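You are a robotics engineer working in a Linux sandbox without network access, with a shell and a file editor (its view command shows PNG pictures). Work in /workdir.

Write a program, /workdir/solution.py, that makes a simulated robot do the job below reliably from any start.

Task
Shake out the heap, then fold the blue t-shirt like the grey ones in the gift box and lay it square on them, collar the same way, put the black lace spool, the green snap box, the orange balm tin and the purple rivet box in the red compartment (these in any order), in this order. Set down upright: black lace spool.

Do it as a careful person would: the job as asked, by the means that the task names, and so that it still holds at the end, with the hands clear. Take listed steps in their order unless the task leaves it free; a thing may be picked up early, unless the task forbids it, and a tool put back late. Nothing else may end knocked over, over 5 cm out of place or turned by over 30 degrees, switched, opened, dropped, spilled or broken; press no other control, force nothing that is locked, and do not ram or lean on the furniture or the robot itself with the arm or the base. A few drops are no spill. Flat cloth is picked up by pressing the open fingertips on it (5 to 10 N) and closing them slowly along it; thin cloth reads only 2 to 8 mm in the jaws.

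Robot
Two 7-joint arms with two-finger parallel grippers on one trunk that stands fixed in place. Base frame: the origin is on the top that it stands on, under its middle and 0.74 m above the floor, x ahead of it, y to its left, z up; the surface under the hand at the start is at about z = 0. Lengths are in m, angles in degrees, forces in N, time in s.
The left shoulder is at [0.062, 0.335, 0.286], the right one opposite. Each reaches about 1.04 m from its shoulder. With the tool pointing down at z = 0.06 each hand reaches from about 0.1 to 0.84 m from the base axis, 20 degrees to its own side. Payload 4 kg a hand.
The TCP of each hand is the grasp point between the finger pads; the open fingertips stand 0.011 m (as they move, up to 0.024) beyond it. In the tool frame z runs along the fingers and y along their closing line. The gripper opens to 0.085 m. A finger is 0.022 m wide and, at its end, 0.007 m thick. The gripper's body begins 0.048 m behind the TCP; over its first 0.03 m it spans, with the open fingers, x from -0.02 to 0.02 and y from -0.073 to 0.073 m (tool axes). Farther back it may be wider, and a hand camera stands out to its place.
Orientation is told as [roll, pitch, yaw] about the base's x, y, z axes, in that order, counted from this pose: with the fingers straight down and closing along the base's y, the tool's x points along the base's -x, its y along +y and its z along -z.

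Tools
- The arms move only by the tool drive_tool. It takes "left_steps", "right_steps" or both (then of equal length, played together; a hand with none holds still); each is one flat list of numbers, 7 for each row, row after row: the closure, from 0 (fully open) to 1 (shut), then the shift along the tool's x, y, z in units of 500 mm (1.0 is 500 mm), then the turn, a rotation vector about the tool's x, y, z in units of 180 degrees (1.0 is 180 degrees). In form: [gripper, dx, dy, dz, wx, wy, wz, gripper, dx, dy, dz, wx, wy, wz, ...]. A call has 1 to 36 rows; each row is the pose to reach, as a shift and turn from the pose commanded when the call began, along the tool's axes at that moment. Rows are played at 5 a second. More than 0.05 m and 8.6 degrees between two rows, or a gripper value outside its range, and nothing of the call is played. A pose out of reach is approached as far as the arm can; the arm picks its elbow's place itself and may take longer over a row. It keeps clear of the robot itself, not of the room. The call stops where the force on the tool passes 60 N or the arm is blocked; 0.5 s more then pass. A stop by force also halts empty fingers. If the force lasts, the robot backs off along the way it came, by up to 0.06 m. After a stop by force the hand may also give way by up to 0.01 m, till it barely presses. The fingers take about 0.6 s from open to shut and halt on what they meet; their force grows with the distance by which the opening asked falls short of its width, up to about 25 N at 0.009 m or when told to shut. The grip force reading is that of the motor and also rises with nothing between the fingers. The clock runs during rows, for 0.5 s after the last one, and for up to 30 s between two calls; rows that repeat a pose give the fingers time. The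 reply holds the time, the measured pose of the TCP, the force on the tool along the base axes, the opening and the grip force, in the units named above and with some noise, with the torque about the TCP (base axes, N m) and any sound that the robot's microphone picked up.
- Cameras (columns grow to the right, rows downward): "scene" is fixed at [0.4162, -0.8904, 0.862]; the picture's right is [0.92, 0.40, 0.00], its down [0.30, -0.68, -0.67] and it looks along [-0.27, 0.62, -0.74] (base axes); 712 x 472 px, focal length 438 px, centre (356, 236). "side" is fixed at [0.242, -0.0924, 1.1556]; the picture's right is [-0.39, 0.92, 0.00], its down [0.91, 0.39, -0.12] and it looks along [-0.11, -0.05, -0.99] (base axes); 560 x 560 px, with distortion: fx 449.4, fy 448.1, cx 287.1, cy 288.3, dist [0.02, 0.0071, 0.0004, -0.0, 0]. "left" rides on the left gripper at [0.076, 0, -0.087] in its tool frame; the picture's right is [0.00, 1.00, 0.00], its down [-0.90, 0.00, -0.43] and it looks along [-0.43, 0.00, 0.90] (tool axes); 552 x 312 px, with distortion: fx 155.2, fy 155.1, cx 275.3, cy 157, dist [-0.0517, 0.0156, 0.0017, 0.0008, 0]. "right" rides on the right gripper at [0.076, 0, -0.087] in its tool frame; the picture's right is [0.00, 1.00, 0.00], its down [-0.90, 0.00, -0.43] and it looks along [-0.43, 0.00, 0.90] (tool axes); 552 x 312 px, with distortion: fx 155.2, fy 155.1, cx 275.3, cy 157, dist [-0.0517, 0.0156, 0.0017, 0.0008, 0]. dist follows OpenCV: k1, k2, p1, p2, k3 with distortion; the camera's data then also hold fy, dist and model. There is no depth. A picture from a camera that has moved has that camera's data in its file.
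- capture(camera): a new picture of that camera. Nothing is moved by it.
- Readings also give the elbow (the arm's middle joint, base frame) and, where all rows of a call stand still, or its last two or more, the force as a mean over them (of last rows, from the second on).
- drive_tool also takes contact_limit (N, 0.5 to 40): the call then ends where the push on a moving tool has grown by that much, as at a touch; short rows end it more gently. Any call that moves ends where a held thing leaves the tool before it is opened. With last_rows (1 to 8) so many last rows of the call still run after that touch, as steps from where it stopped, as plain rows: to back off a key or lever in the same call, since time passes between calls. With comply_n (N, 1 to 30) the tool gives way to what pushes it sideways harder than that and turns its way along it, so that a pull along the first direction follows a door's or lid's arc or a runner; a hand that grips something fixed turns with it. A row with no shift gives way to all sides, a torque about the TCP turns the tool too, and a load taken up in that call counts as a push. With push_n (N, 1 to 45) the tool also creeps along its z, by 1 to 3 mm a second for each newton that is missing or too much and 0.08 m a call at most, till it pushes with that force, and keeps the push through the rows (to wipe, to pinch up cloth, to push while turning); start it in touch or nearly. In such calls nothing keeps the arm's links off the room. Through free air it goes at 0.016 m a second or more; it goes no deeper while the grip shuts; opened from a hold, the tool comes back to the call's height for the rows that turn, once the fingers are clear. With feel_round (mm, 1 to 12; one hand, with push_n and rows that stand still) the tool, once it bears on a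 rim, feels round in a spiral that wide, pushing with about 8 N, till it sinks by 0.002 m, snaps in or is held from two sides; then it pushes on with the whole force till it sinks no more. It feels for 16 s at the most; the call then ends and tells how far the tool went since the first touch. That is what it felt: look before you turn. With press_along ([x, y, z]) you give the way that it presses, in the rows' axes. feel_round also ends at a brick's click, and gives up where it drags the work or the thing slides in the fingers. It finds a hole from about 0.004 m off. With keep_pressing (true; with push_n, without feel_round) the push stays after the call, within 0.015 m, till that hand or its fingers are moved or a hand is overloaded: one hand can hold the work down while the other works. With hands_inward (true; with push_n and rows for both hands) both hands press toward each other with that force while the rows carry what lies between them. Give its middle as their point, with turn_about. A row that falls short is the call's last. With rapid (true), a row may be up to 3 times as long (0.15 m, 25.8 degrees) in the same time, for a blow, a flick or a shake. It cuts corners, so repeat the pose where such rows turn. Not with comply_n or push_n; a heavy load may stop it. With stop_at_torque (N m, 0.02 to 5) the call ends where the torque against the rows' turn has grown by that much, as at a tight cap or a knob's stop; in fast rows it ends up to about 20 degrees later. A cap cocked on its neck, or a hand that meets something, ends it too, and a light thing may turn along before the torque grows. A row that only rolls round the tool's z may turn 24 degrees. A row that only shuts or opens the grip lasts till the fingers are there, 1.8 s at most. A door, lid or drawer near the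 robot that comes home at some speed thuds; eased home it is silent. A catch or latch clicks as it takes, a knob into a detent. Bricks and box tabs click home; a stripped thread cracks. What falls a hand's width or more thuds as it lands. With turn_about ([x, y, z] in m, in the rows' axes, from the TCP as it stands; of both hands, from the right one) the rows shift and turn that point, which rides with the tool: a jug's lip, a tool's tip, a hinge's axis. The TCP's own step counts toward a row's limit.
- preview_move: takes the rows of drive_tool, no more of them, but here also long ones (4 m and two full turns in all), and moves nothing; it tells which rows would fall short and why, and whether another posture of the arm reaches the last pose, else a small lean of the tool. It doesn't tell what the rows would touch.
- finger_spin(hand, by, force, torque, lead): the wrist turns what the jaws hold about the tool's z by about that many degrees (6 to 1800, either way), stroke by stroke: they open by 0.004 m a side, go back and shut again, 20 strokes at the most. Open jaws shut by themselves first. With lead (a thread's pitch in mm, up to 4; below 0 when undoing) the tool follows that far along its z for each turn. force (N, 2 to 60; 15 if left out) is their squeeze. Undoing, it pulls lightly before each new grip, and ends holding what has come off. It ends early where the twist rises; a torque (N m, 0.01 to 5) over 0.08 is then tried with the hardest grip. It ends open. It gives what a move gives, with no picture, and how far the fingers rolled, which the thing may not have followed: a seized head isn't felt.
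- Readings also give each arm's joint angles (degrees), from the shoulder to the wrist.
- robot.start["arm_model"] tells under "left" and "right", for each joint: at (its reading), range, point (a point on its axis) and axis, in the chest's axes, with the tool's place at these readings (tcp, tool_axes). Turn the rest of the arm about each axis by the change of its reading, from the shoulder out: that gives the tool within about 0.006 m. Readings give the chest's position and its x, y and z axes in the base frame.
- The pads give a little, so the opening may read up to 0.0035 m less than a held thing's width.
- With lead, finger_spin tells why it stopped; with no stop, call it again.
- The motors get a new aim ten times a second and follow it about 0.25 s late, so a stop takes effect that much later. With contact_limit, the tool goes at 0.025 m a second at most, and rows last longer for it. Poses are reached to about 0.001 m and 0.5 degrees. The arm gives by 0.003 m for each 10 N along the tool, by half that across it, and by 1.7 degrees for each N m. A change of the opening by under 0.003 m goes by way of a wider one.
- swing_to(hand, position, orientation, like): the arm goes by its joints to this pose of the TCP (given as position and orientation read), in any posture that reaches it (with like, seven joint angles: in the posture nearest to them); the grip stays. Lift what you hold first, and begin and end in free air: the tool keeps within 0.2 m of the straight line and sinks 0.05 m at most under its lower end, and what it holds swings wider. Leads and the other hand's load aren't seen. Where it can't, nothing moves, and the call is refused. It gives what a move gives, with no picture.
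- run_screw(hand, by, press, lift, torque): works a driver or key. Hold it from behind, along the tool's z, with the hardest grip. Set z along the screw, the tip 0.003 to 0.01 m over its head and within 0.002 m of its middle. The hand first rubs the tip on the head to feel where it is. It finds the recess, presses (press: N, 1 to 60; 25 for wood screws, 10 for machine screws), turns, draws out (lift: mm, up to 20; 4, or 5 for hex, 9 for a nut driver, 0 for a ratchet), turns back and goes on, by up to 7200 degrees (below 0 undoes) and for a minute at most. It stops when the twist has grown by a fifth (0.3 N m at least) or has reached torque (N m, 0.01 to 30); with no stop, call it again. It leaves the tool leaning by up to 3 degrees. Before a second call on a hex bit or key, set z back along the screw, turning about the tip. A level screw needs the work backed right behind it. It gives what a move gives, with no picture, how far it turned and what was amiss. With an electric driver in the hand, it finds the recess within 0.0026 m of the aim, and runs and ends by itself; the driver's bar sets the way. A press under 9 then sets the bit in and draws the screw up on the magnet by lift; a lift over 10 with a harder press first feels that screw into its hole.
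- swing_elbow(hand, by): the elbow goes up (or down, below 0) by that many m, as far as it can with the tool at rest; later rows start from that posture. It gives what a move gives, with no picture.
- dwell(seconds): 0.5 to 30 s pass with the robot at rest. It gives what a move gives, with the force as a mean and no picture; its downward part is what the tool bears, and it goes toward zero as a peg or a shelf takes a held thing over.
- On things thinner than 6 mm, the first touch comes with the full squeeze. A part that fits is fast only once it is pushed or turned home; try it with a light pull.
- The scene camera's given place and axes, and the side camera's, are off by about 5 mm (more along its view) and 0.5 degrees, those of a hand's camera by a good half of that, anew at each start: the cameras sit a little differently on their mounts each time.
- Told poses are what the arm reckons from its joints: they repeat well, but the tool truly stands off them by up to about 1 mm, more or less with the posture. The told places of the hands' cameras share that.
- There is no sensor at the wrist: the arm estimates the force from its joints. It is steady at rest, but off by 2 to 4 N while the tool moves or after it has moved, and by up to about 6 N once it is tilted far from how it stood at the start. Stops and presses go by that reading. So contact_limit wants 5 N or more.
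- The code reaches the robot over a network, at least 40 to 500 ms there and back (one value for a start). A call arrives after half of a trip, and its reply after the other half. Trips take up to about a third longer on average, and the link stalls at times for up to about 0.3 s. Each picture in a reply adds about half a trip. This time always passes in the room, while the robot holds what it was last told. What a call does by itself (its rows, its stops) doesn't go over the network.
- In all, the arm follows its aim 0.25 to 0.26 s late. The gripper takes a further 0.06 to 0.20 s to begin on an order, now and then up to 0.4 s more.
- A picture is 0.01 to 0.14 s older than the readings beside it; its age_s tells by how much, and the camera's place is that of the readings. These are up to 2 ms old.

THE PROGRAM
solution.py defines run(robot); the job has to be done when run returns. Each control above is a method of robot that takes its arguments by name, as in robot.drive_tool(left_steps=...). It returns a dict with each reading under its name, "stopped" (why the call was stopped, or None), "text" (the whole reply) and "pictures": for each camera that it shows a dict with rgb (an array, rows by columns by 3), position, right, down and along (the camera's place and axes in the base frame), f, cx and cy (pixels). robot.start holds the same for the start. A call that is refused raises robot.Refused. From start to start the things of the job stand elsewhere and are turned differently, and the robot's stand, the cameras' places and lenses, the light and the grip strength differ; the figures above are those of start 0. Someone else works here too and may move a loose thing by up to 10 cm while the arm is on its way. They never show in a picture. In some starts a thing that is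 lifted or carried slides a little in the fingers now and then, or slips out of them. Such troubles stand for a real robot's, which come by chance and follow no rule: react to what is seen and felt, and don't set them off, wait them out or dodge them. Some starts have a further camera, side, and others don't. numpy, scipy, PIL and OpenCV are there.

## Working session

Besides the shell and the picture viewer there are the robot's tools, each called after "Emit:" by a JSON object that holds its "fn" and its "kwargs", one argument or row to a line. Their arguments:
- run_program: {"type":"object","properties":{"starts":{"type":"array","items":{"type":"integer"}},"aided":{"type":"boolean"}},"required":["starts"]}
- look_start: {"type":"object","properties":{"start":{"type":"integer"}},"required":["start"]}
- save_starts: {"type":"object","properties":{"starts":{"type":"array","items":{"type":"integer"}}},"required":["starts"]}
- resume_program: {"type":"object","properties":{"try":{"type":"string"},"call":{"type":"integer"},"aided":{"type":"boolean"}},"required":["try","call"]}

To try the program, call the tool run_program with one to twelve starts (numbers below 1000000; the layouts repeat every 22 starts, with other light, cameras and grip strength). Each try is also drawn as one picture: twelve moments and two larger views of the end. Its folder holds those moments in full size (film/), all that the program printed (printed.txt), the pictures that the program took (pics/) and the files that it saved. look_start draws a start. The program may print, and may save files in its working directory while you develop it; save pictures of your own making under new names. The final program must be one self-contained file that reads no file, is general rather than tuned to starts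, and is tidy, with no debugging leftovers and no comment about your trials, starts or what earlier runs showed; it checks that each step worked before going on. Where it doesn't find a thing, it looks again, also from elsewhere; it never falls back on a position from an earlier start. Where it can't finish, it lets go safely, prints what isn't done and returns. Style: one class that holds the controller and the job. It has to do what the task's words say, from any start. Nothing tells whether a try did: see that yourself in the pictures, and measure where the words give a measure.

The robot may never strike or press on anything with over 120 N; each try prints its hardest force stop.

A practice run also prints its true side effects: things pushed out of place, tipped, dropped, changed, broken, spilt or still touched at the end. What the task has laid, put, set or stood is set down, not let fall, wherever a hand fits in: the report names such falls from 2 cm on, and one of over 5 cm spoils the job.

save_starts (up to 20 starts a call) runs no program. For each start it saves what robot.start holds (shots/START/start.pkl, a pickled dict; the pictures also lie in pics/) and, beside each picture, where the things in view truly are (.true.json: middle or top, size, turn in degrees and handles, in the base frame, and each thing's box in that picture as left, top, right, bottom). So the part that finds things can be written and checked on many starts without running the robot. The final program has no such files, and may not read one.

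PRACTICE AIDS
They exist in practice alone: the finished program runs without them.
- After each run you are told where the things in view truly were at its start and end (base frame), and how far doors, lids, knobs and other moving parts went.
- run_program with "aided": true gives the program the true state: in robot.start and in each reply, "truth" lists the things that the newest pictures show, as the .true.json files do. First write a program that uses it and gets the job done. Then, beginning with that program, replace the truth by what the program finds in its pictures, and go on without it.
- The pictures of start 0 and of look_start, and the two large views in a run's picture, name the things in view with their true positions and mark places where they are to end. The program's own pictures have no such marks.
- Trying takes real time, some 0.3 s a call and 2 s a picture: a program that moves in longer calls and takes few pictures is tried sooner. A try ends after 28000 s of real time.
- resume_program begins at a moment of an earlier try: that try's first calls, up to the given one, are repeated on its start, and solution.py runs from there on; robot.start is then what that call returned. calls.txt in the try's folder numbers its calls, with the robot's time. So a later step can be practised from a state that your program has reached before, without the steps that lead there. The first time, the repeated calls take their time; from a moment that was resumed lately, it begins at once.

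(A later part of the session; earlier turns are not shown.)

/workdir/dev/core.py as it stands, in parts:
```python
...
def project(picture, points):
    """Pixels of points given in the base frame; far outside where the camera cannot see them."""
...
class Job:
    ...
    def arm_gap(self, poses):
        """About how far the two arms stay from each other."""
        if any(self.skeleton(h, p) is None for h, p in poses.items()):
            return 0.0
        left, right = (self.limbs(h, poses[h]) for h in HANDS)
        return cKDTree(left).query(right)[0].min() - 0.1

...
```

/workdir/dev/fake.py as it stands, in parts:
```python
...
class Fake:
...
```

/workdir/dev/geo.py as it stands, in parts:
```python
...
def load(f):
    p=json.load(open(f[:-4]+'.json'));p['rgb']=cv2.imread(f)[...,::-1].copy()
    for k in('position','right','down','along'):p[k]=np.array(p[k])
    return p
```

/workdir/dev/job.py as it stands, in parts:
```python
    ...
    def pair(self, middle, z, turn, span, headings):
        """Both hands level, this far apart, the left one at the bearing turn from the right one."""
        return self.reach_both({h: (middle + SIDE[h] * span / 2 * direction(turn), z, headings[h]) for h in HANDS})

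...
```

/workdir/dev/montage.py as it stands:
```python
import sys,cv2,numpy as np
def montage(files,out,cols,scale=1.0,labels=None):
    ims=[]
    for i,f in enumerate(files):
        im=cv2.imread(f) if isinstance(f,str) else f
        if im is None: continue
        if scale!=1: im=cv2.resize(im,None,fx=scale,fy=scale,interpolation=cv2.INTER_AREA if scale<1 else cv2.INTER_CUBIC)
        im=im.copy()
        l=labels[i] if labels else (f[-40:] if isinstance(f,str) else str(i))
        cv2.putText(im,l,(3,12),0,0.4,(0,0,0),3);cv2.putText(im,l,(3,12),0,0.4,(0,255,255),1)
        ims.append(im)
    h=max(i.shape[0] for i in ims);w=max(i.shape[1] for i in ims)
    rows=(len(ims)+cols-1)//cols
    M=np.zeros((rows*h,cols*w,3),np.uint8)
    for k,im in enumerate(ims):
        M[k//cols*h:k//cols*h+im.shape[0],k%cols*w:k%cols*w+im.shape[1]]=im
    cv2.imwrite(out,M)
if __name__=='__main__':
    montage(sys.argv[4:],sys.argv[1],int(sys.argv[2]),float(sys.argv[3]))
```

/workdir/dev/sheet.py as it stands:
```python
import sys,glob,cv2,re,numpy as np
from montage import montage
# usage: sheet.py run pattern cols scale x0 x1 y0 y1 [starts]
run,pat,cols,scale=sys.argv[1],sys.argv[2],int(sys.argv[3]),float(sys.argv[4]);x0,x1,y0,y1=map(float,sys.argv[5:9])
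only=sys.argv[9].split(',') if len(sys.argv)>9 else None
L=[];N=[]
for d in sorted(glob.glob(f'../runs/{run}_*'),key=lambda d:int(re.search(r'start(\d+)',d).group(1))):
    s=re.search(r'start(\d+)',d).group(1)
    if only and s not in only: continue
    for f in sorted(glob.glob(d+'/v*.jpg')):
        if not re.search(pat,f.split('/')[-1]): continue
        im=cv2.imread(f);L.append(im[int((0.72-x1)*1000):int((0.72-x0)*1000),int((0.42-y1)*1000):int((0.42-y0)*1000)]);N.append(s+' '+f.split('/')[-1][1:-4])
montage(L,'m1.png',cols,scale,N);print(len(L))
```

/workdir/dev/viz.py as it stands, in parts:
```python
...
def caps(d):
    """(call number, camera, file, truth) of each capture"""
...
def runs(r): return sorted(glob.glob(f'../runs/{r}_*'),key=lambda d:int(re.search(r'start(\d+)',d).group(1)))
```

View /workdir/dev/m1.png

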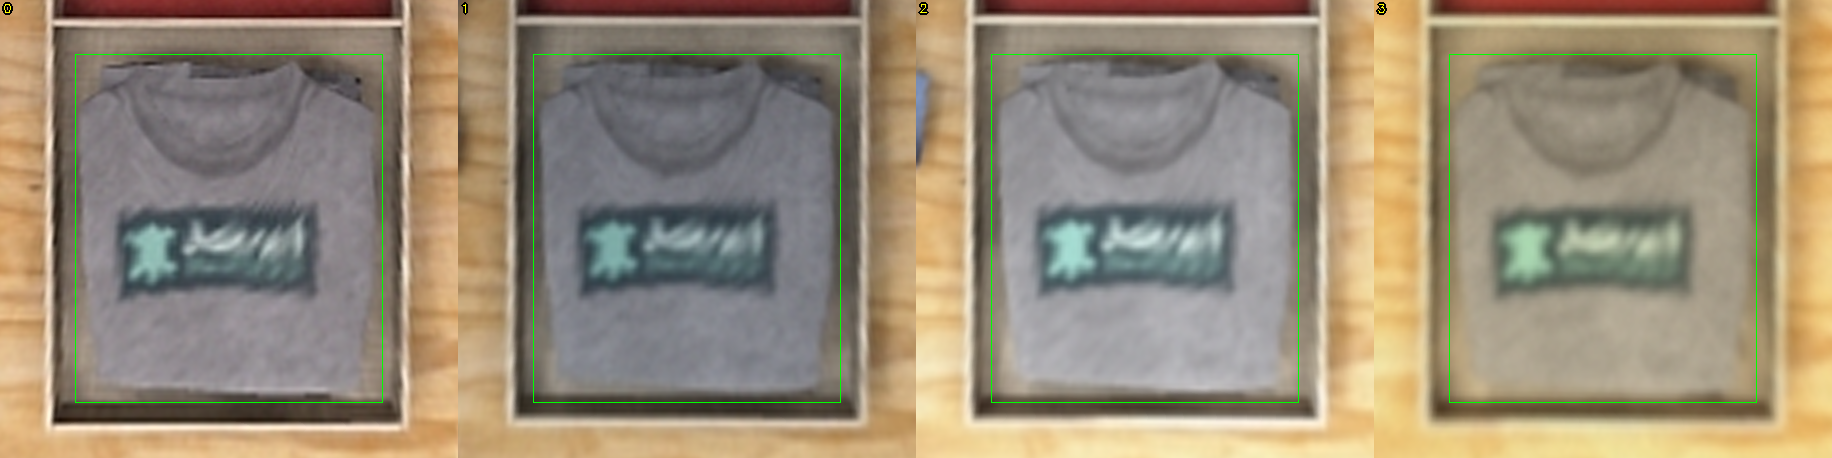

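```bash
cd /workdir/dev; cat > t31.py <<'E'
import sys
from viz import *
for d in runs(sys.argv[1]):
    log=open(d+'/log.txt').read();out=[]
    for f in sorted(glob.glob(d+'/v*.jpg')):
        n,k=f.split('/v')[-1][:-4].split('_')
        if k in('flat','side','half','pile'):
            l=re.search(rf'#{int(n)} cap.*',log).group(0).split();out.append(f'{k[0]}{float(l[-1])*1000:.0f}/{l[-2]}')
    print(d[-2:],*out)
E
python3 t31.py 009; python3 sheet.py 009 'side|half' 9 0.55 0.25 0.62 -0.45 0.13 23,25,26,27,28,32
```

```text
22
23 f23/0.9 s43/0.69 s44/0.47 h43/0.25 p93/0.24
24 f31/0.9 s31/0.7 s31/0.67 s39/0.44 h47/0.23 p88/0.22
25 f29/0.92 s36/0.7 s50/0.47 h43/0.25 p88/0.25
26 f29/0.9 s41/0.67 s41/0.5 h46/0.27 p81/0.29 p83/0.29
27 f26/0.89 s25/0.68 s37/0.46 h47/0.23 p82/0.25
28 f31/0.89 s40/0.68 s49/0.45 h44/0.24 p86/0.24
29 f26/0.95 s36/0.76 s37/0.74 s39/0.48 h42/0.25 p86/0.25
30 f36/0.89 s36/0.67 s43/0.48 h39/0.26 p85/0.26
31 f26/0.88 s37/0.67 s42/0.49 h42/0.26 p84/0.28
32 f33/0.91 s39/0.7 s40/0.5 h40/0.26 p86/0.28
33 f35/0.89 s36/0.67 s47/0.42 h42/0.23 p87/0.24
18
```

View /workdir/dev/m1.png

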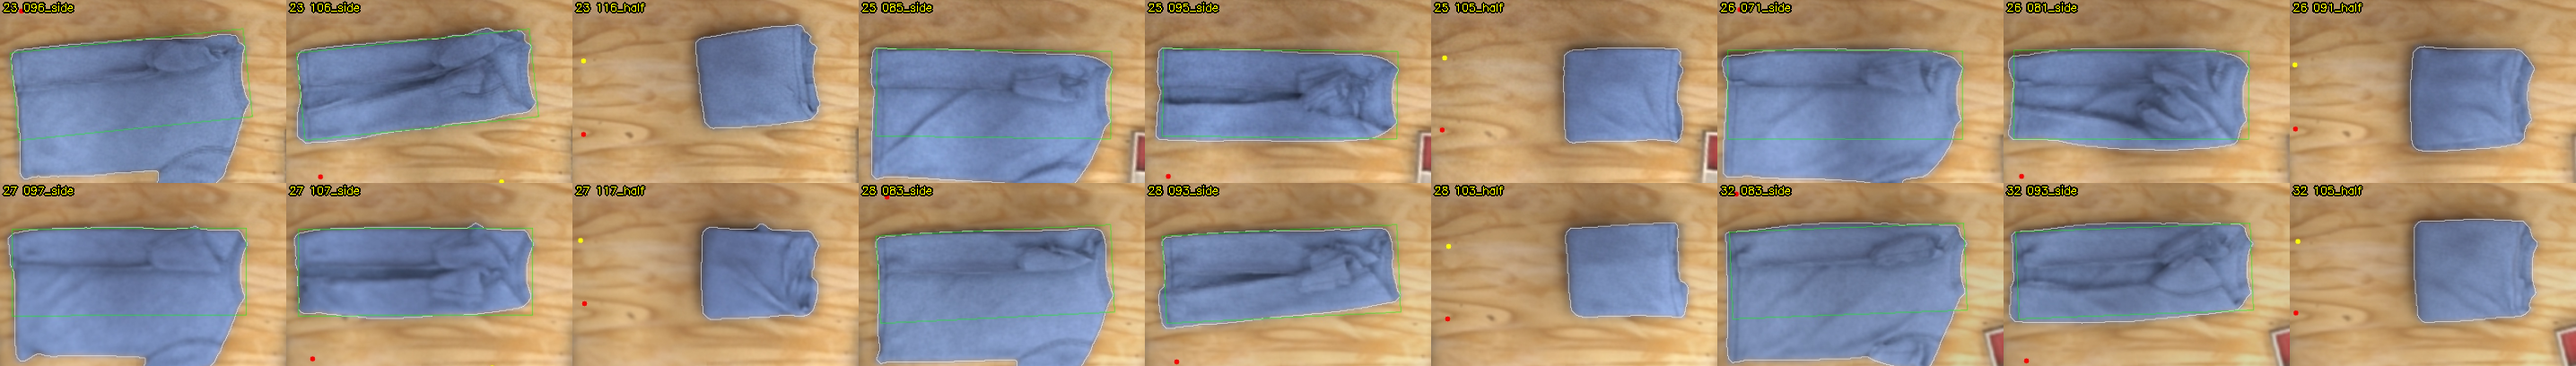

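```bash
cd /workdir/dev; cat > t32.py <<'E'
import sys
from viz import *
ims=[];N=[]
for d in runs(sys.argv[1]):
    log=open(d+'/log.txt').read();cs={x[0]:x for x in caps(d)}
    ms=list(re.finditer(r'#(\d+) cap scene.*\nPILE',log))
    if not ms: continue
    p=load(cs[int(ms[-1].group(1))][2]);u,v=C.project(p,[0.32,-0.56,0.05]).astype(int)
    ims.append(cv2.resize(p['rgb'][v-70:v+70,u-90:u+90,::-1],None,fx=2.4,fy=2.4,interpolation=cv2.INTER_CUBIC));N.append(d[-2:])
montage(ims,'m1.png',4,1,N)
E
python3 t32.py 009
```

```text
(no output)
```

View /workdir/dev/m1.png

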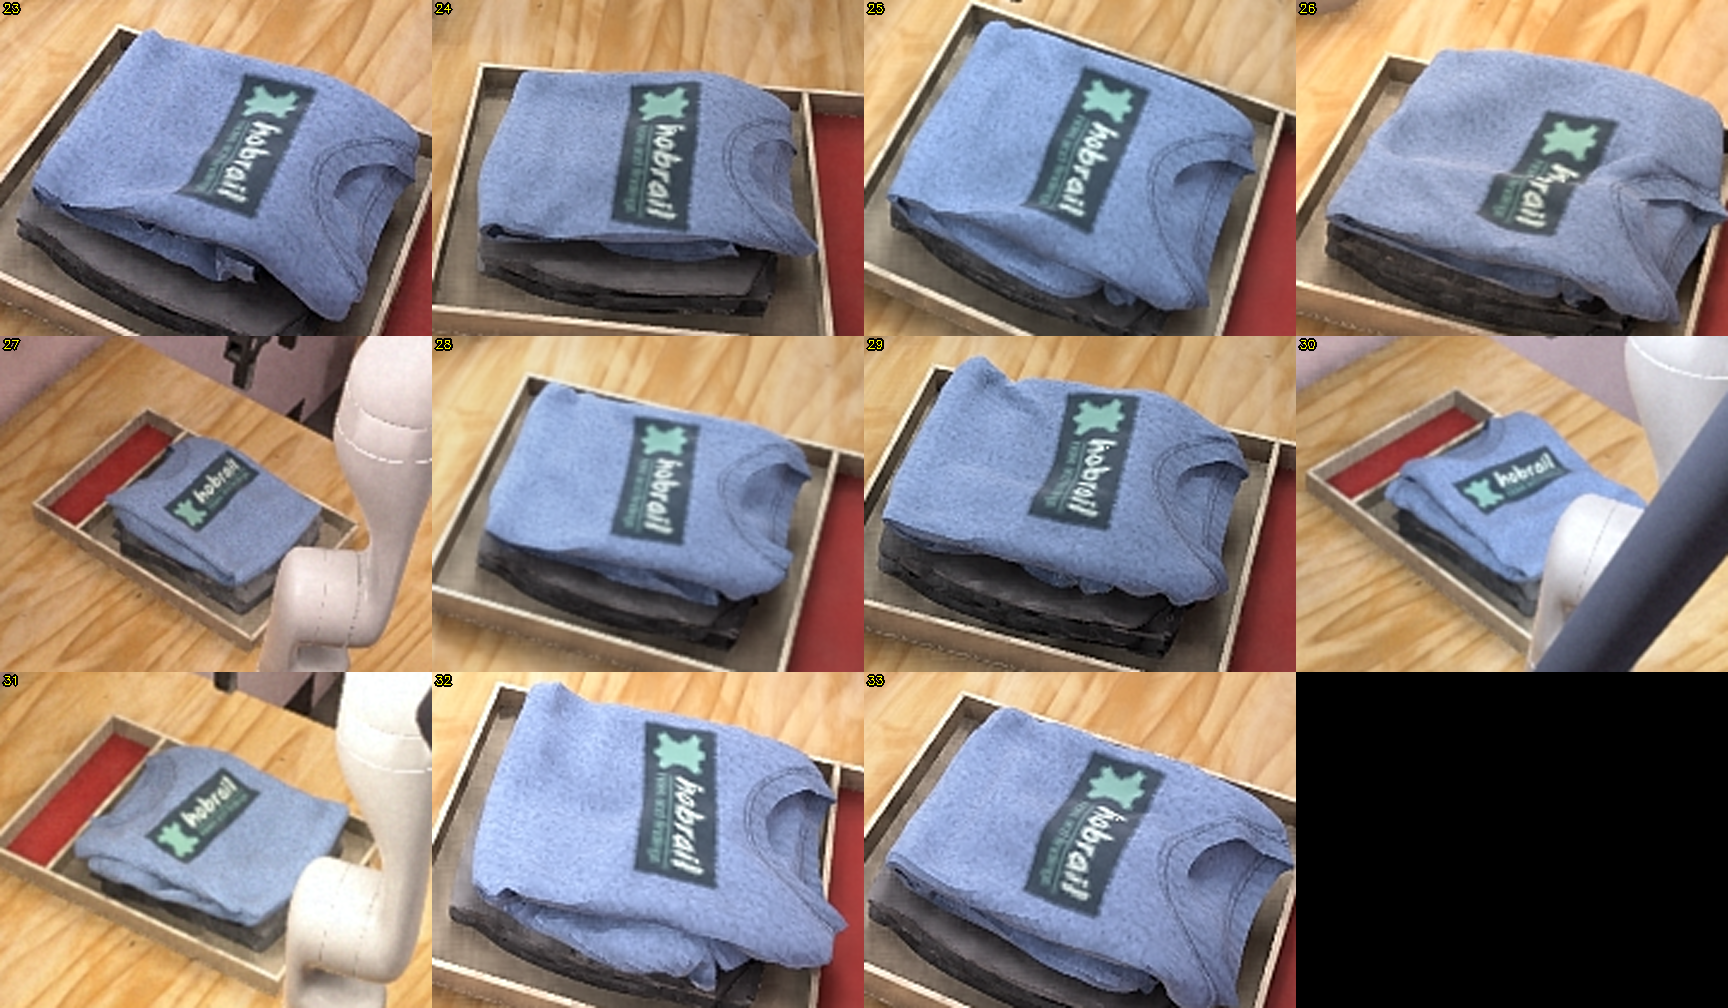

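```bash
cd /workdir/dev; cat > t33.py <<'E'
import sys
from viz import *
ims=[];N=[]
for s in sys.argv[2].split(','):
    d=f'../runs/{sys.argv[1]}_start{s}';cs=[x for x in caps(d) if x[1]=='scene']
    for c in cs[:int(sys.argv[3])]:
        p=load(c[2]);u,v=C.project(p,[0.44,-0.2,0.03]).astype(int)
        ims.append(cv2.resize(p['rgb'][max(v-80,0):v+80,u-95:u+95,::-1],None,fx=2.4,fy=2.4,interpolation=cv2.INTER_CUBIC));N.append(f'{s} {c[0]}')
montage(ims,'m1.png',4,1,N)
E
python3 t33.py 009 23,25,32 4
```

```text
(no output)
```

View /workdir/dev/m1.png

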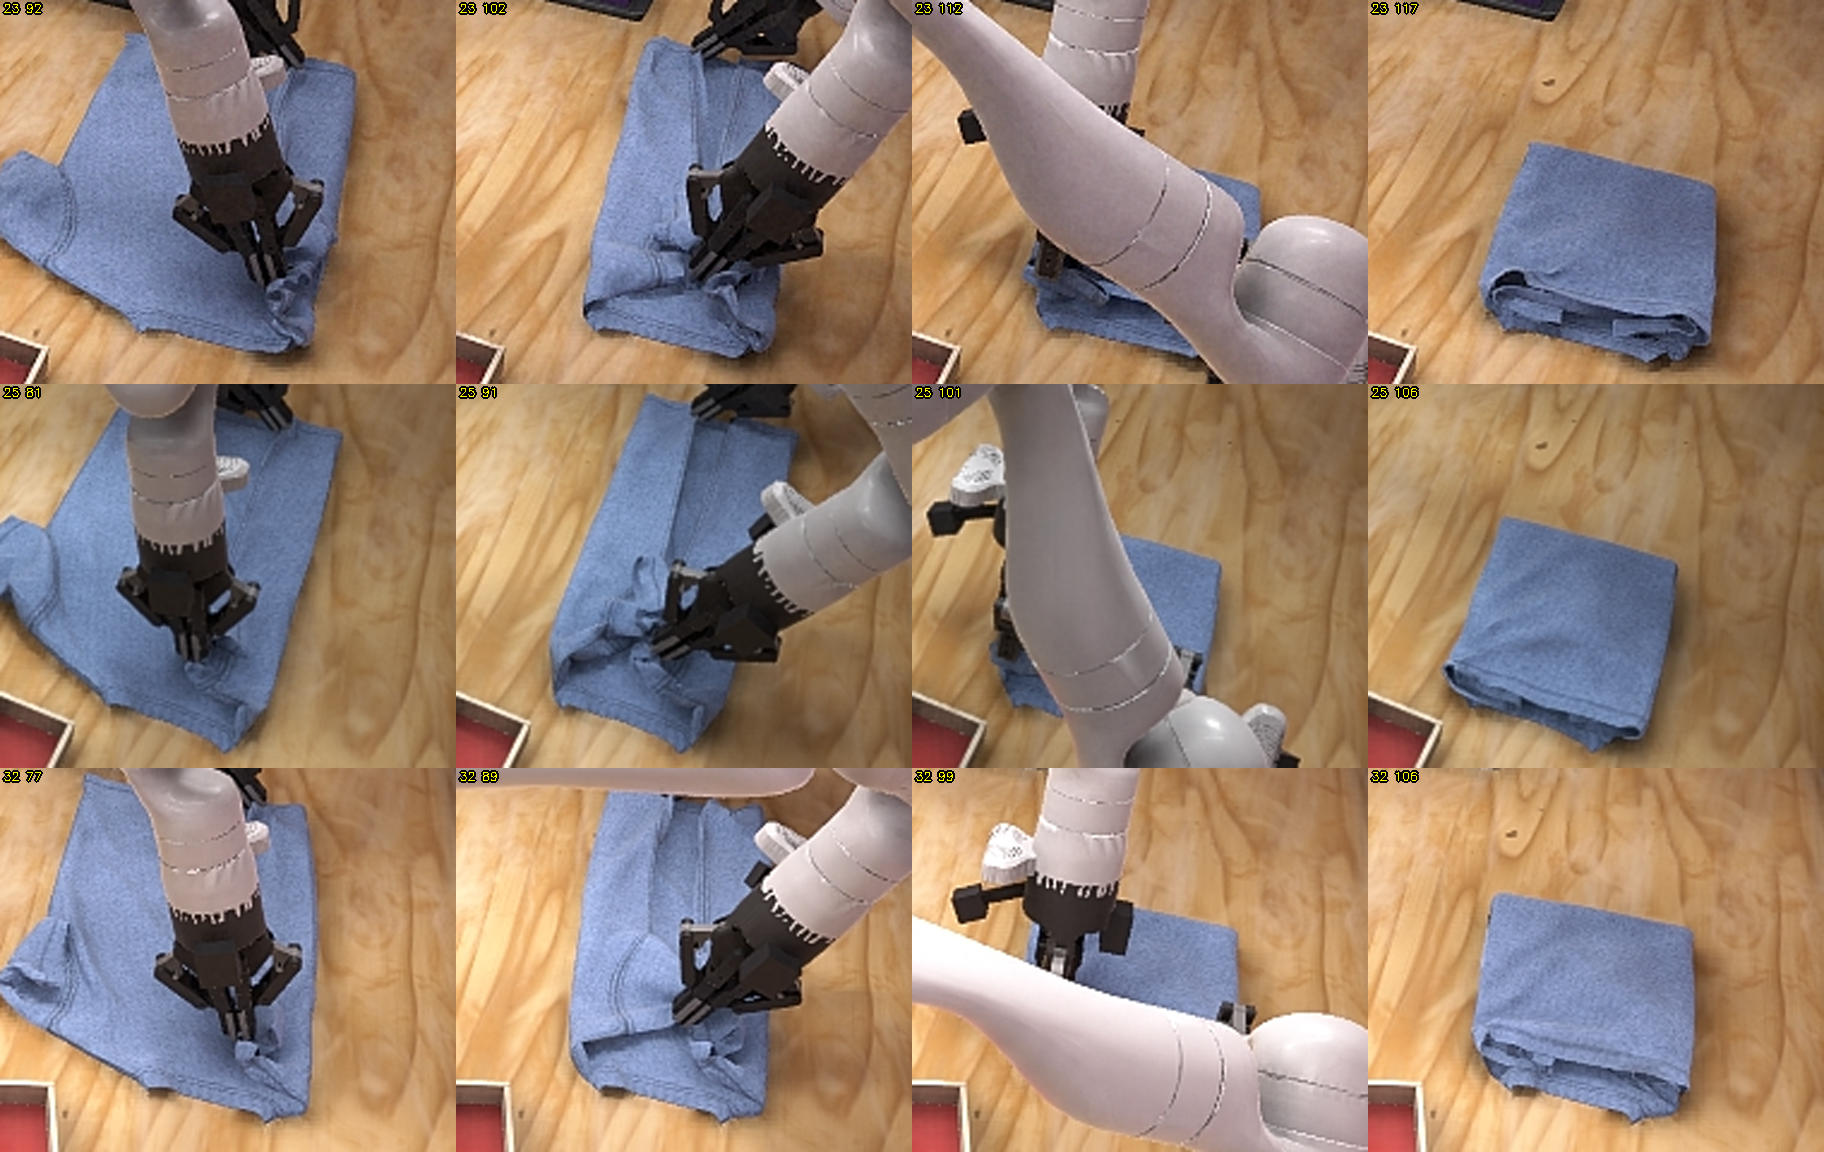

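```bash
cd /workdir/dev; python3 sheet.py 009 'flat' 4 0.72 0.1 0.72 -0.45 0.17; for s in $(seq 23 33); do grep -B3 "^MIDDLE" ../runs/009_start$s/log.txt | tail -3 | grep -v STATE | tr -d ' \n' | cut -c12-200; echo; done
```

```text
11
[[0.263,0.076,0.002],[0.588,0.1,0.002],[0.624,-0.254,0.006],[0.249,-0.273,0.001]][0.465,-0.366,0.003]0.90.023MIDDLE[0.45,-0.154,-84.098,0.0,1.0]0.004

[[0.282,0.077,0.006],[0.598,0.08,0.01],[0.628,-0.262,0.001],[0.293,-0.267,0.001]][0.475,-0.381,0.002]0.90.031MIDDLE[0.458,-0.176,-84.56,0.0,1.0]0.003

[[0.258,0.094,0.016],[0.601,0.087,0.008],[0.586,-0.257,0.001],[0.183,-0.285,0.012]][0.425,-0.374,0.002]0.920.029MIDDLE[0.43,-0.163,-90.71,0.0,1.0]0.003

[[0.273,0.089,0.026],[0.594,0.099,0.014],[0.673,-0.249,0.001],[0.222,-0.229,0.002]][0.423,-0.362,0.002]0.90.029MIDDLE[0.428,-0.147,-90.143,0.0,1.0]0.003

[[0.249,0.087,0.002],[0.595,0.09,0.002],[0.616,-0.233,0.001],[0.285,-0.239,0.001]][0.436,-0.363,0.002]0.890.026MIDDLE[0.439,-0.15,-89.83,0.0,1.0]0.004

[[0.257,0.093,0.009],[0.59,0.084,0.008],[0.623,-0.241,0.001],[0.251,-0.252,0.001]][0.443,-0.373,0.003]0.890.031MIDDLE[0.436,-0.166,-87.276,0.0,1.0]0.005

t[[0.27,0.094,0.005],[0.585,0.089,0.024],[0.62,-0.251,0.001],[0.2,-0.294,0.007]][0.466,-0.369,0.002]0.950.026MIDDLE[0.454,-0.16,-86.446,0.0,1.0]0.002

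t[[0.267,0.08,0.011],[0.595,0.064,0.007],[0.611,-0.27,0.007],[0.301,-0.298,0.032]][0.419,-0.384,0.002]0.890.036MIDDLE[0.43,-0.178,-92.051,0.0,1.0]0.002

[[0.278,0.091,0.023],[0.595,0.093,0.015],[0.672,-0.273,0.007],[0.268,-0.291,0.02]][0.422,-0.366,0.002]0.880.026MIDDLE[0.432,-0.148,-91.719,0.0,1.0]0.004

[[0.255,0.103,0.009],[0.584,0.089,0.013],[0.629,-0.291,0.016],[0.289,-0.292,0.029]][0.446,-0.369,0.002]0.910.033MIDDLE[0.442,-0.154,-87.82,0.0,1.0]0.004

t[[0.284,0.097,0.022],[0.597,0.086,0.007],[0.642,-0.268,0.001],[0.249,-0.293,0.015]][0.428,-0.371,0.002]0.890.035MIDDLE[0.435,-0.159,-91.063,0.0,1.0]0.005
```

View /workdir/dev/m1.png

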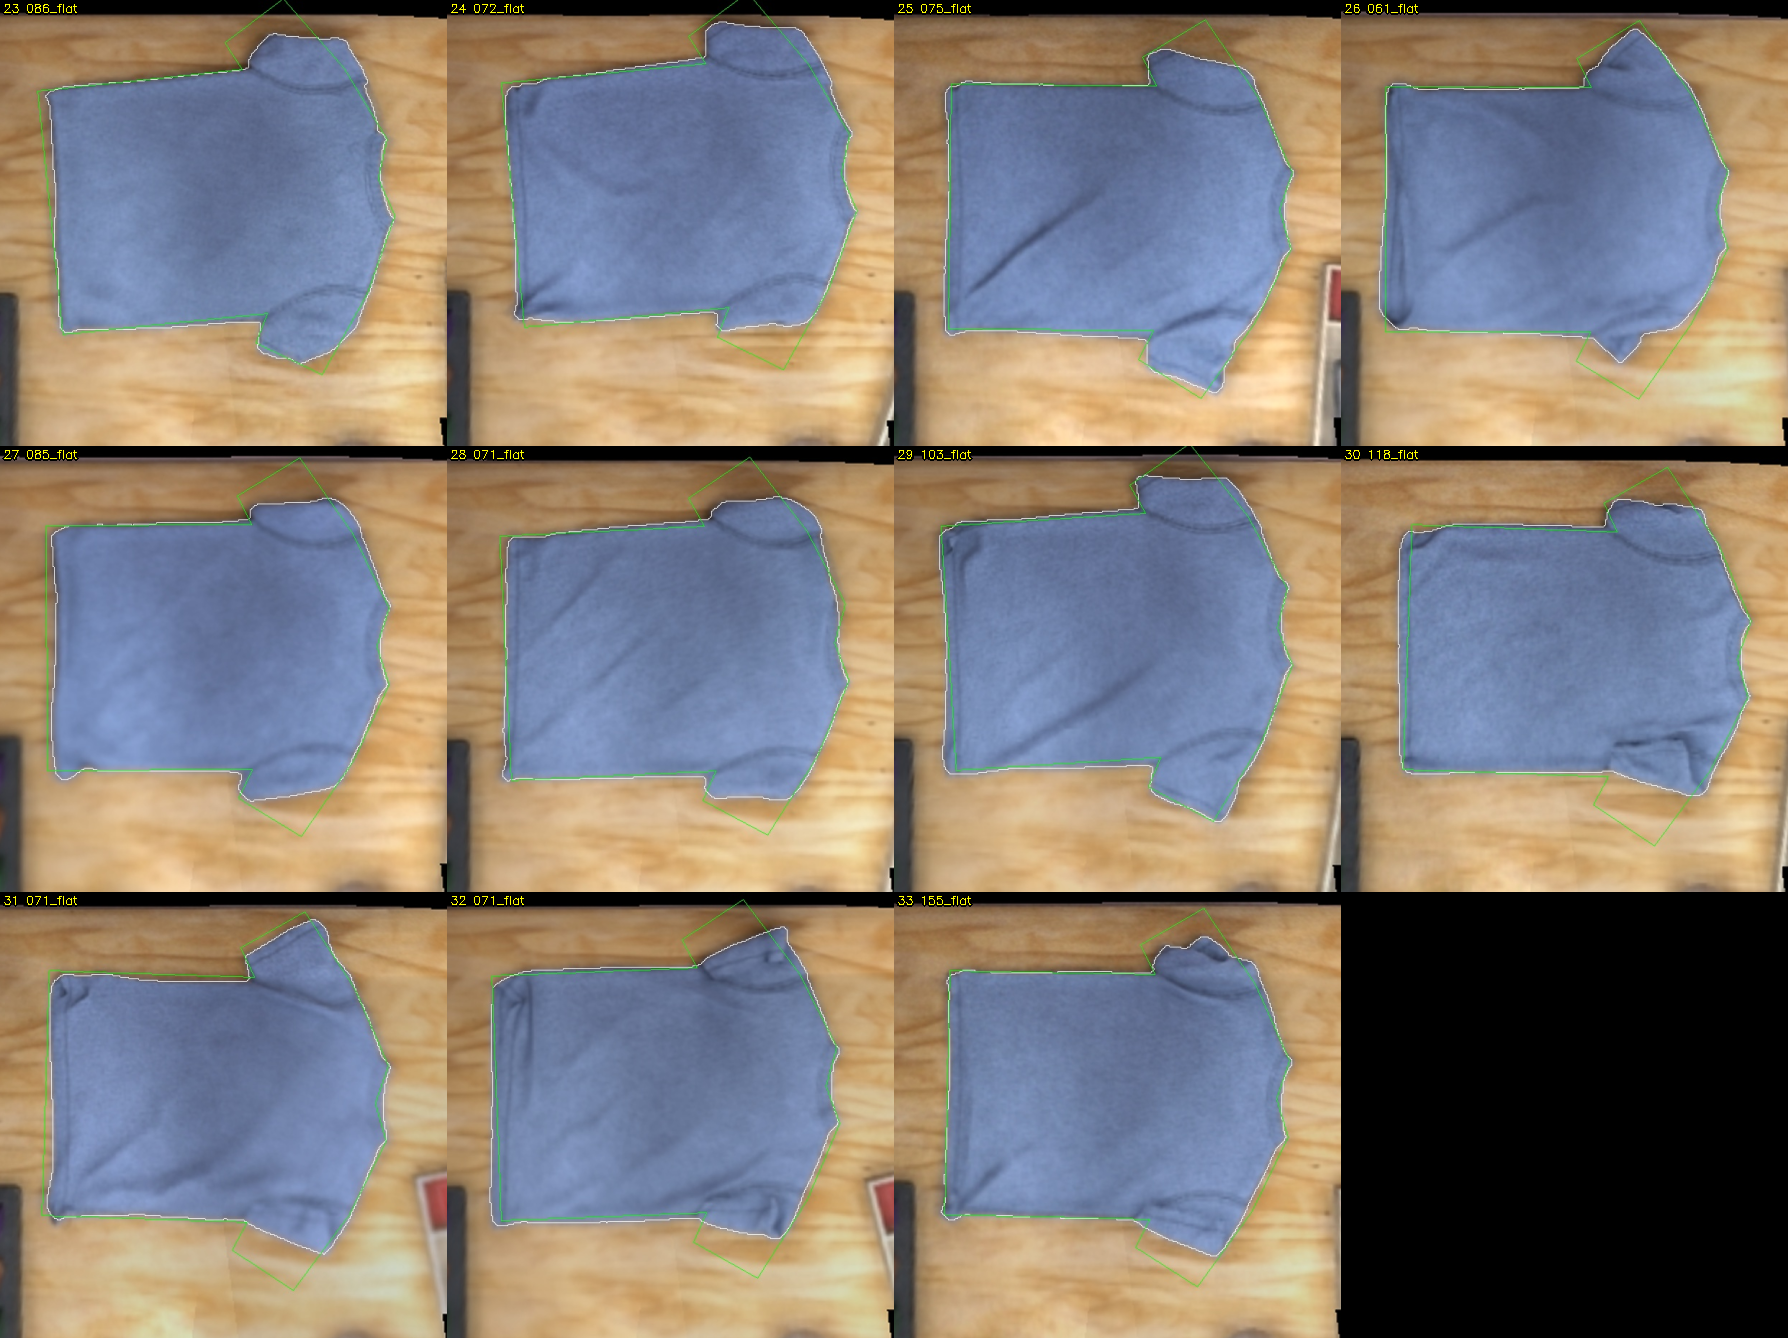

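```bash
cd /workdir/dev; python3 sheet.py 009 'state' 9 0.33 0.05 0.72 -0.5 0.3 22,29,33; for s in 22 29 33; do grep -E "^(STATE|MIDDLE|span|pinched)" ../runs/009_start$s/log.txt | tr -d ' ' | tr '\n' ' ' | sed 's/STATE/\n/g' | cut -c1-190; echo; done
```

```text
23
pinched[0.0061] pinched[0.0075] pinched[0.0031] span0.5480.54False 
1misfit0.065open0.697upFalsemissinginf[0.533,-0.086,-218.048,216.59,0.081] pinched[0.0031,0.0041] span0.3530.342False 
2misfit0.077open1.018upFalsemissing0.008[0.418,-0.065,84.986,21.424,0.207] pinched[0.0031,0.0031] span0.3120.304False 
3misfit0.095open1.007upFalsemissing0.006[0.429,-0.163,-90.286,179.622,1.252] MIDDLE[0.43,-0.165,-90.195,0.0,1.0]0.007 pinched[0.0037,0.0037] span0.3120.304False 
4misfit0.102open1.003upFalsemissing0.011[0.425,-0.157,-91.709,176.858,1.255] MIDDLE[0.427,-0.158,-91.571,0.0,1.0]0.007 pinched[0.0037,0.0031] span0.3120.304False 
5misfit0.111open0.984upTruemissing0.007[0.438,-0.153,-88.962,176.13,1.247] pinched[0.0037,0.0027] span0.3120.304False 
6misfit0.118open1.008upFalsemissing0.011[0.446,-0.162,-87.989,172.687,1.252] MIDDLE[0.452,-0.159,-85.858,0.0,1.0]0.007 pinched[0.0031,0.0082] span0.3120.304False 
7misfit0.113open1.012upFalsemissing0.01[0.443,-0.158,-87.804,177.524,1.24] MIDDLE[0.449,-0.162,-86.491,0.0,1.0]0.007 pinched[0.0037,0.0037] span0.3120.304False 
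8misfit0.108open1.021upTruemissing0.004[0.422,-0.153,-91.549,180.067,1.256] pinched[0.0037,0.0024] span0.3120.304False 

pinched[0.0055] pinched[0.0029] span0.5360.54True 
1misfit0.05open0.688upTruemissinginf[0.557,-0.121,-138.419,139.549,0.079] pinched[0.0035,0.0035] span0.350.342False 
2misfit0.086open0.859upTruemissing0.014[0.449,-0.057,89.639,0.92,0.134] pinched[0.0024,0.0033] span0.3150.304False 
3misfit0.091open0.993upFalsemissing0.017[0.42,-0.17,-93.736,171.219,1.309] MIDDLE[0.421,-0.17,-92.319,0.0,1.0]0.006 pinched[0.0035,0.0073] span0.3140.304False 
4misfit0.102open0.997upFalsemissing0.005[0.427,-0.162,-90.51,183.075,1.253] MIDDLE[0.429,-0.164,-89.895,0.0,1.0]0.005 pinched[0.0035,0.0033] span0.3120.304False 
5misfit0.107open1.02upTruemissing0.005[0.42,-0.165,-93.047,188.296,1.271] pinched[0.0035,0.0033] span0.3120.304False 
6misfit0.096open1.031upFalsemissing0.009[0.452,-0.159,-86.443,166.884,1.251] MIDDLE[0.454,-0.16,-86.446,0.0,1.0]0.002 pinched[0.0033,0.004] pinched[0.0035] pinched[0.0029,0.0035] pinched[0.0

pinched[0.009] pinched[0.0061] pinched[0.0029] span0.4040.54True 
1misfit0.249open0.475upFalsemissing0.048[0.465,-0.097,-258.498,36.383,0.003] pinched[0.0038] 
2misfit0.227open0.426upTruemissinginf[0.555,-0.11,-109.874,128.563,0.025] pinched[0.0035] pinched[0.0029] span0.5050.54True 
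3misfit0.053open0.673upTruemissing0.01[0.596,-0.083,-297.126,295.977,0.05] pinched[0.0029,0.0013] pinched[0.0038] pinched[0.0045] span0.5030.54True 
5misfit0.21open0.466upFalsemissinginf[0.623,-0.127,230.396,133.584,0.028] pinched[0.0035,0.0061] span0.3550.347False 
6misfit0.125open0.94upFalsemissing0.041[0.419,-0.114,-163.076,258.782,0.224] pinched[0.0035,0.0016] span0.3120.304False 
7misfit0.077open0.976upTruemissing0.022[0.438,-0.149,-88.916,179.48,1.235] pinched[0.0026,0.0035] span0.3120.304False 
8misfit0.077open0.961upFalsemissing0.007[0.436,-0.159,-91.147,182.277,1.247] MIDDLE[0.435,-0.159,-91.063,0.0,1.0]0.005 pinched[0.0026,0.0051] pinched[0.0032,0.0045] pinched[0.0035,0.0032] pi
```

View /workdir/dev/m1.png

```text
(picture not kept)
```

```bash
cd /workdir/dev; python3 sheet.py 009 'v(06|07|08|11|12)._state' 7 0.6 0.14 0.72 -0.44 -0.14 22,29; grep -B2 ^MIDDLE ../runs/009_start22/log.txt | grep cap | cut -c1-170
```

```text
7
#71 cap right [[0.266, 0.09, 0.015], [0.591, 0.084, 0.009], [0.627, -0.261, 0.001], [0.204, -0.303, 0.006]] [0.421, -0.372, 0.002] 0.92 0.034
#85 cap right [[0.263, 0.097, 0.013], [0.594, 0.074, 0.016], [0.592, -0.27, 0.001], [0.213, -0.296, 0.009]] [0.41, -0.366, 0.003] 0.91 0.026
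#113 cap right [[0.258, 0.08, 0.006], [0.598, 0.08, 0.022], [0.621, -0.262, 0.001], [0.246, -0.315, 0.007]] [0.455, -0.363, 0.008] 0.92 0.032
#127 cap right [[0.257, 0.086, 0.002], [0.594, 0.089, 0.021], [0.615, -0.255, 0.001], [0.249, -0.308, 0.006]] [0.45, -0.369, 0.003] 0.93 0.029
```

View /workdir/dev/m1.png

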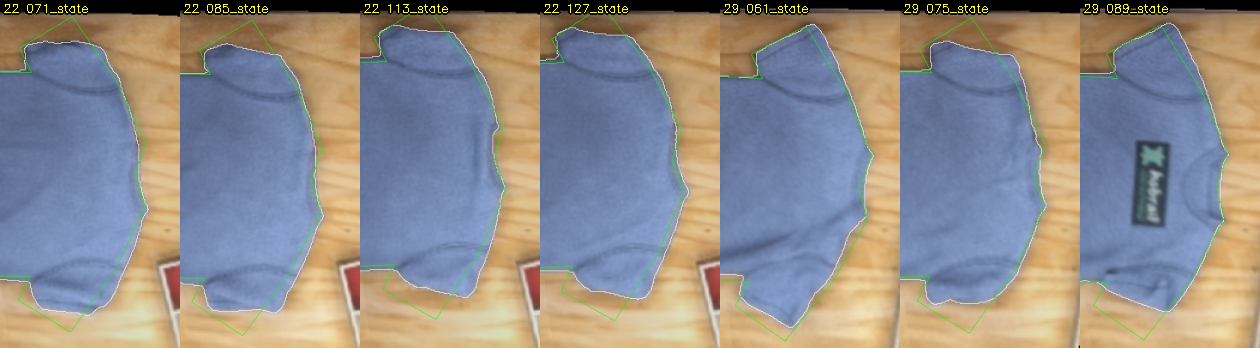

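```bash
cd /workdir/dev; for s in 22 25 29 33; do echo $s $(grep -E "^(#[0-9]+ drive|MIDDLE|FOLDED|NEAT|TRUTH)" ../runs/009_start$s/log.txt | grep -B1 -E "^(MIDDLE|FOLDED|NEAT|TRUTH)" | grep -oE "t=[0-9./]+|^[A-Z]+" | tr '\n' ' '); done
cat > t34.py <<'E'
from fake import *
f=Fake();j=f.j
for y in (-0.425,-0.45,-0.47,-0.49,-0.51):
  for hl,hr in ((0,0),(-180,0),(0,-180),(-180,-180)):
    try:
        p=j.pair(np.array([0.423,y]),0.487,0.0,0.312,{'left':hl,'right':hr});print(y,hl,hr,p and [v[3:].round().tolist() for v in p.values()],p and round(j.arm_gap(p),3),end=' | ')
    except S.Trouble as e: print(y,hl,hr,'no',end=' | ')
  print()
E
python3 t34.py; grep -A12 "^STATE 3" ../runs/009_start22/log.txt | tail -4 | cut -c1-260
```

```text
22 t=213.4/1331 MIDDLE t=255.1/1557 MIDDLE t=351.0/2066 MIDDLE t=395.9/2260 MIDDLE
25 t=179.8/1187 MIDDLE t=226.1/1422 MIDDLE t=293.1/1716 FOLDED t=347.7/2009 NEAT t=486.3/2188 TRUTH
29 t=177.3/1184 MIDDLE t=219.1/1409 MIDDLE t=319.7/1959 MIDDLE t=412.8/2314 FOLDED t=477.3/2498 NEAT t=644.1/2687 TRUTH
33 t=496.2/2984 MIDDLE t=564.4/3207 FOLDED t=640.9/3354 NEAT t=813.0/3504 TRUTH
-0.425 0 0 [[0.0, 39.0, -56.0], [0.0, 0.0, 0.0]] 0.101 | -0.425 -180 0 [[-180.0, 39.0, -56.0], [0.0, 0.0, 0.0]] 0.086 | -0.425 0 -180 [[0.0, 39.0, -56.0], [-180.0, 0.0, 0.0]] 0.143 | -0.425 -180 -180 [[-180.0, 39.0, -56.0], [-180.0, 0.0, 0.0]] 0.113 | 
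-0.45 0 0 [[0.0, 40.0, -60.0], [0.0, 0.0, 0.0]] 0.104 | -0.45 -180 0 [[-180.0, 40.0, -60.0], [0.0, 0.0, 0.0]] 0.09 | -0.45 0 -180 [[0.0, 40.0, -60.0], [-180.0, 0.0, 0.0]] 0.145 | -0.45 -180 -180 [[-180.0, 40.0, -60.0], [-180.0, 0.0, 0.0]] 0.116 | 
-0.47 0 0 [[0.0, 41.0, -64.0], [0.0, 0.0, 0.0]] 0.108 | -0.47 -180 0 [[-180.0, 41.0, -64.0], [0.0, 0.0, 0.0]] 0.094 | -0.47 0 -180 [[0.0, 41.0, -64.0], [-180.0, 0.0, 0.0]] 0.147 | -0.47 -180 -180 [[-180.0, 41.0, -64.0], [-180.0, 0.0, 0.0]] 0.12 | 
-0.49 0 0 no | -0.49 -180 0 no | -0.49 0 -180 no | -0.49 -180 -180 no | 
-0.51 0 0 no | -0.51 -180 0 no | -0.51 0 -180 no | -0.51 -180 -180 no | 
span 0.312 0.304 False
#78 drive t=238.2/1464  | l [0.5862 -0.0493 0.5358] [0 26 -19] F[0.1 -0.4 -1.9] w0.0031 g9.7 q[43 30 21 33 -15 87 -31] | r [0.2734 -0.052 0.5363] [0 6 8] F[0.7 0.2 -0.5] w0.0037 g32.7 q[16 3 -40 62 3 105 -54] 
#79 drive t=241.4/1488  | l [0.5864 -0.0499 0.5351] [0 26 -19] F[0.0 -0.3 -1.2] w0.0031 g9.5 q[43 30 22 33 -16 87 -30] | r [0.2736 -0.0523 0.5364] [0 6 8] F[0.2 -0.1 -0.5] w0.0037 g33.3 q[16 3 -39 62 3 105 -54] 
#80 drive t=244.9/1509  | l [0.5782 -0.4248 0.4603] [0 37 -54] F[-2.7 -0.4 -1.7] w0.0031 g9.6 q[60 50 18 35 -24 31 -45] | r [0.269 -0.426 0.4618] [0 0 0] F[0.0 0.1 0.0] w0.0037 g33.0 q[-8 -11 13 88 2 104 21] 
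```

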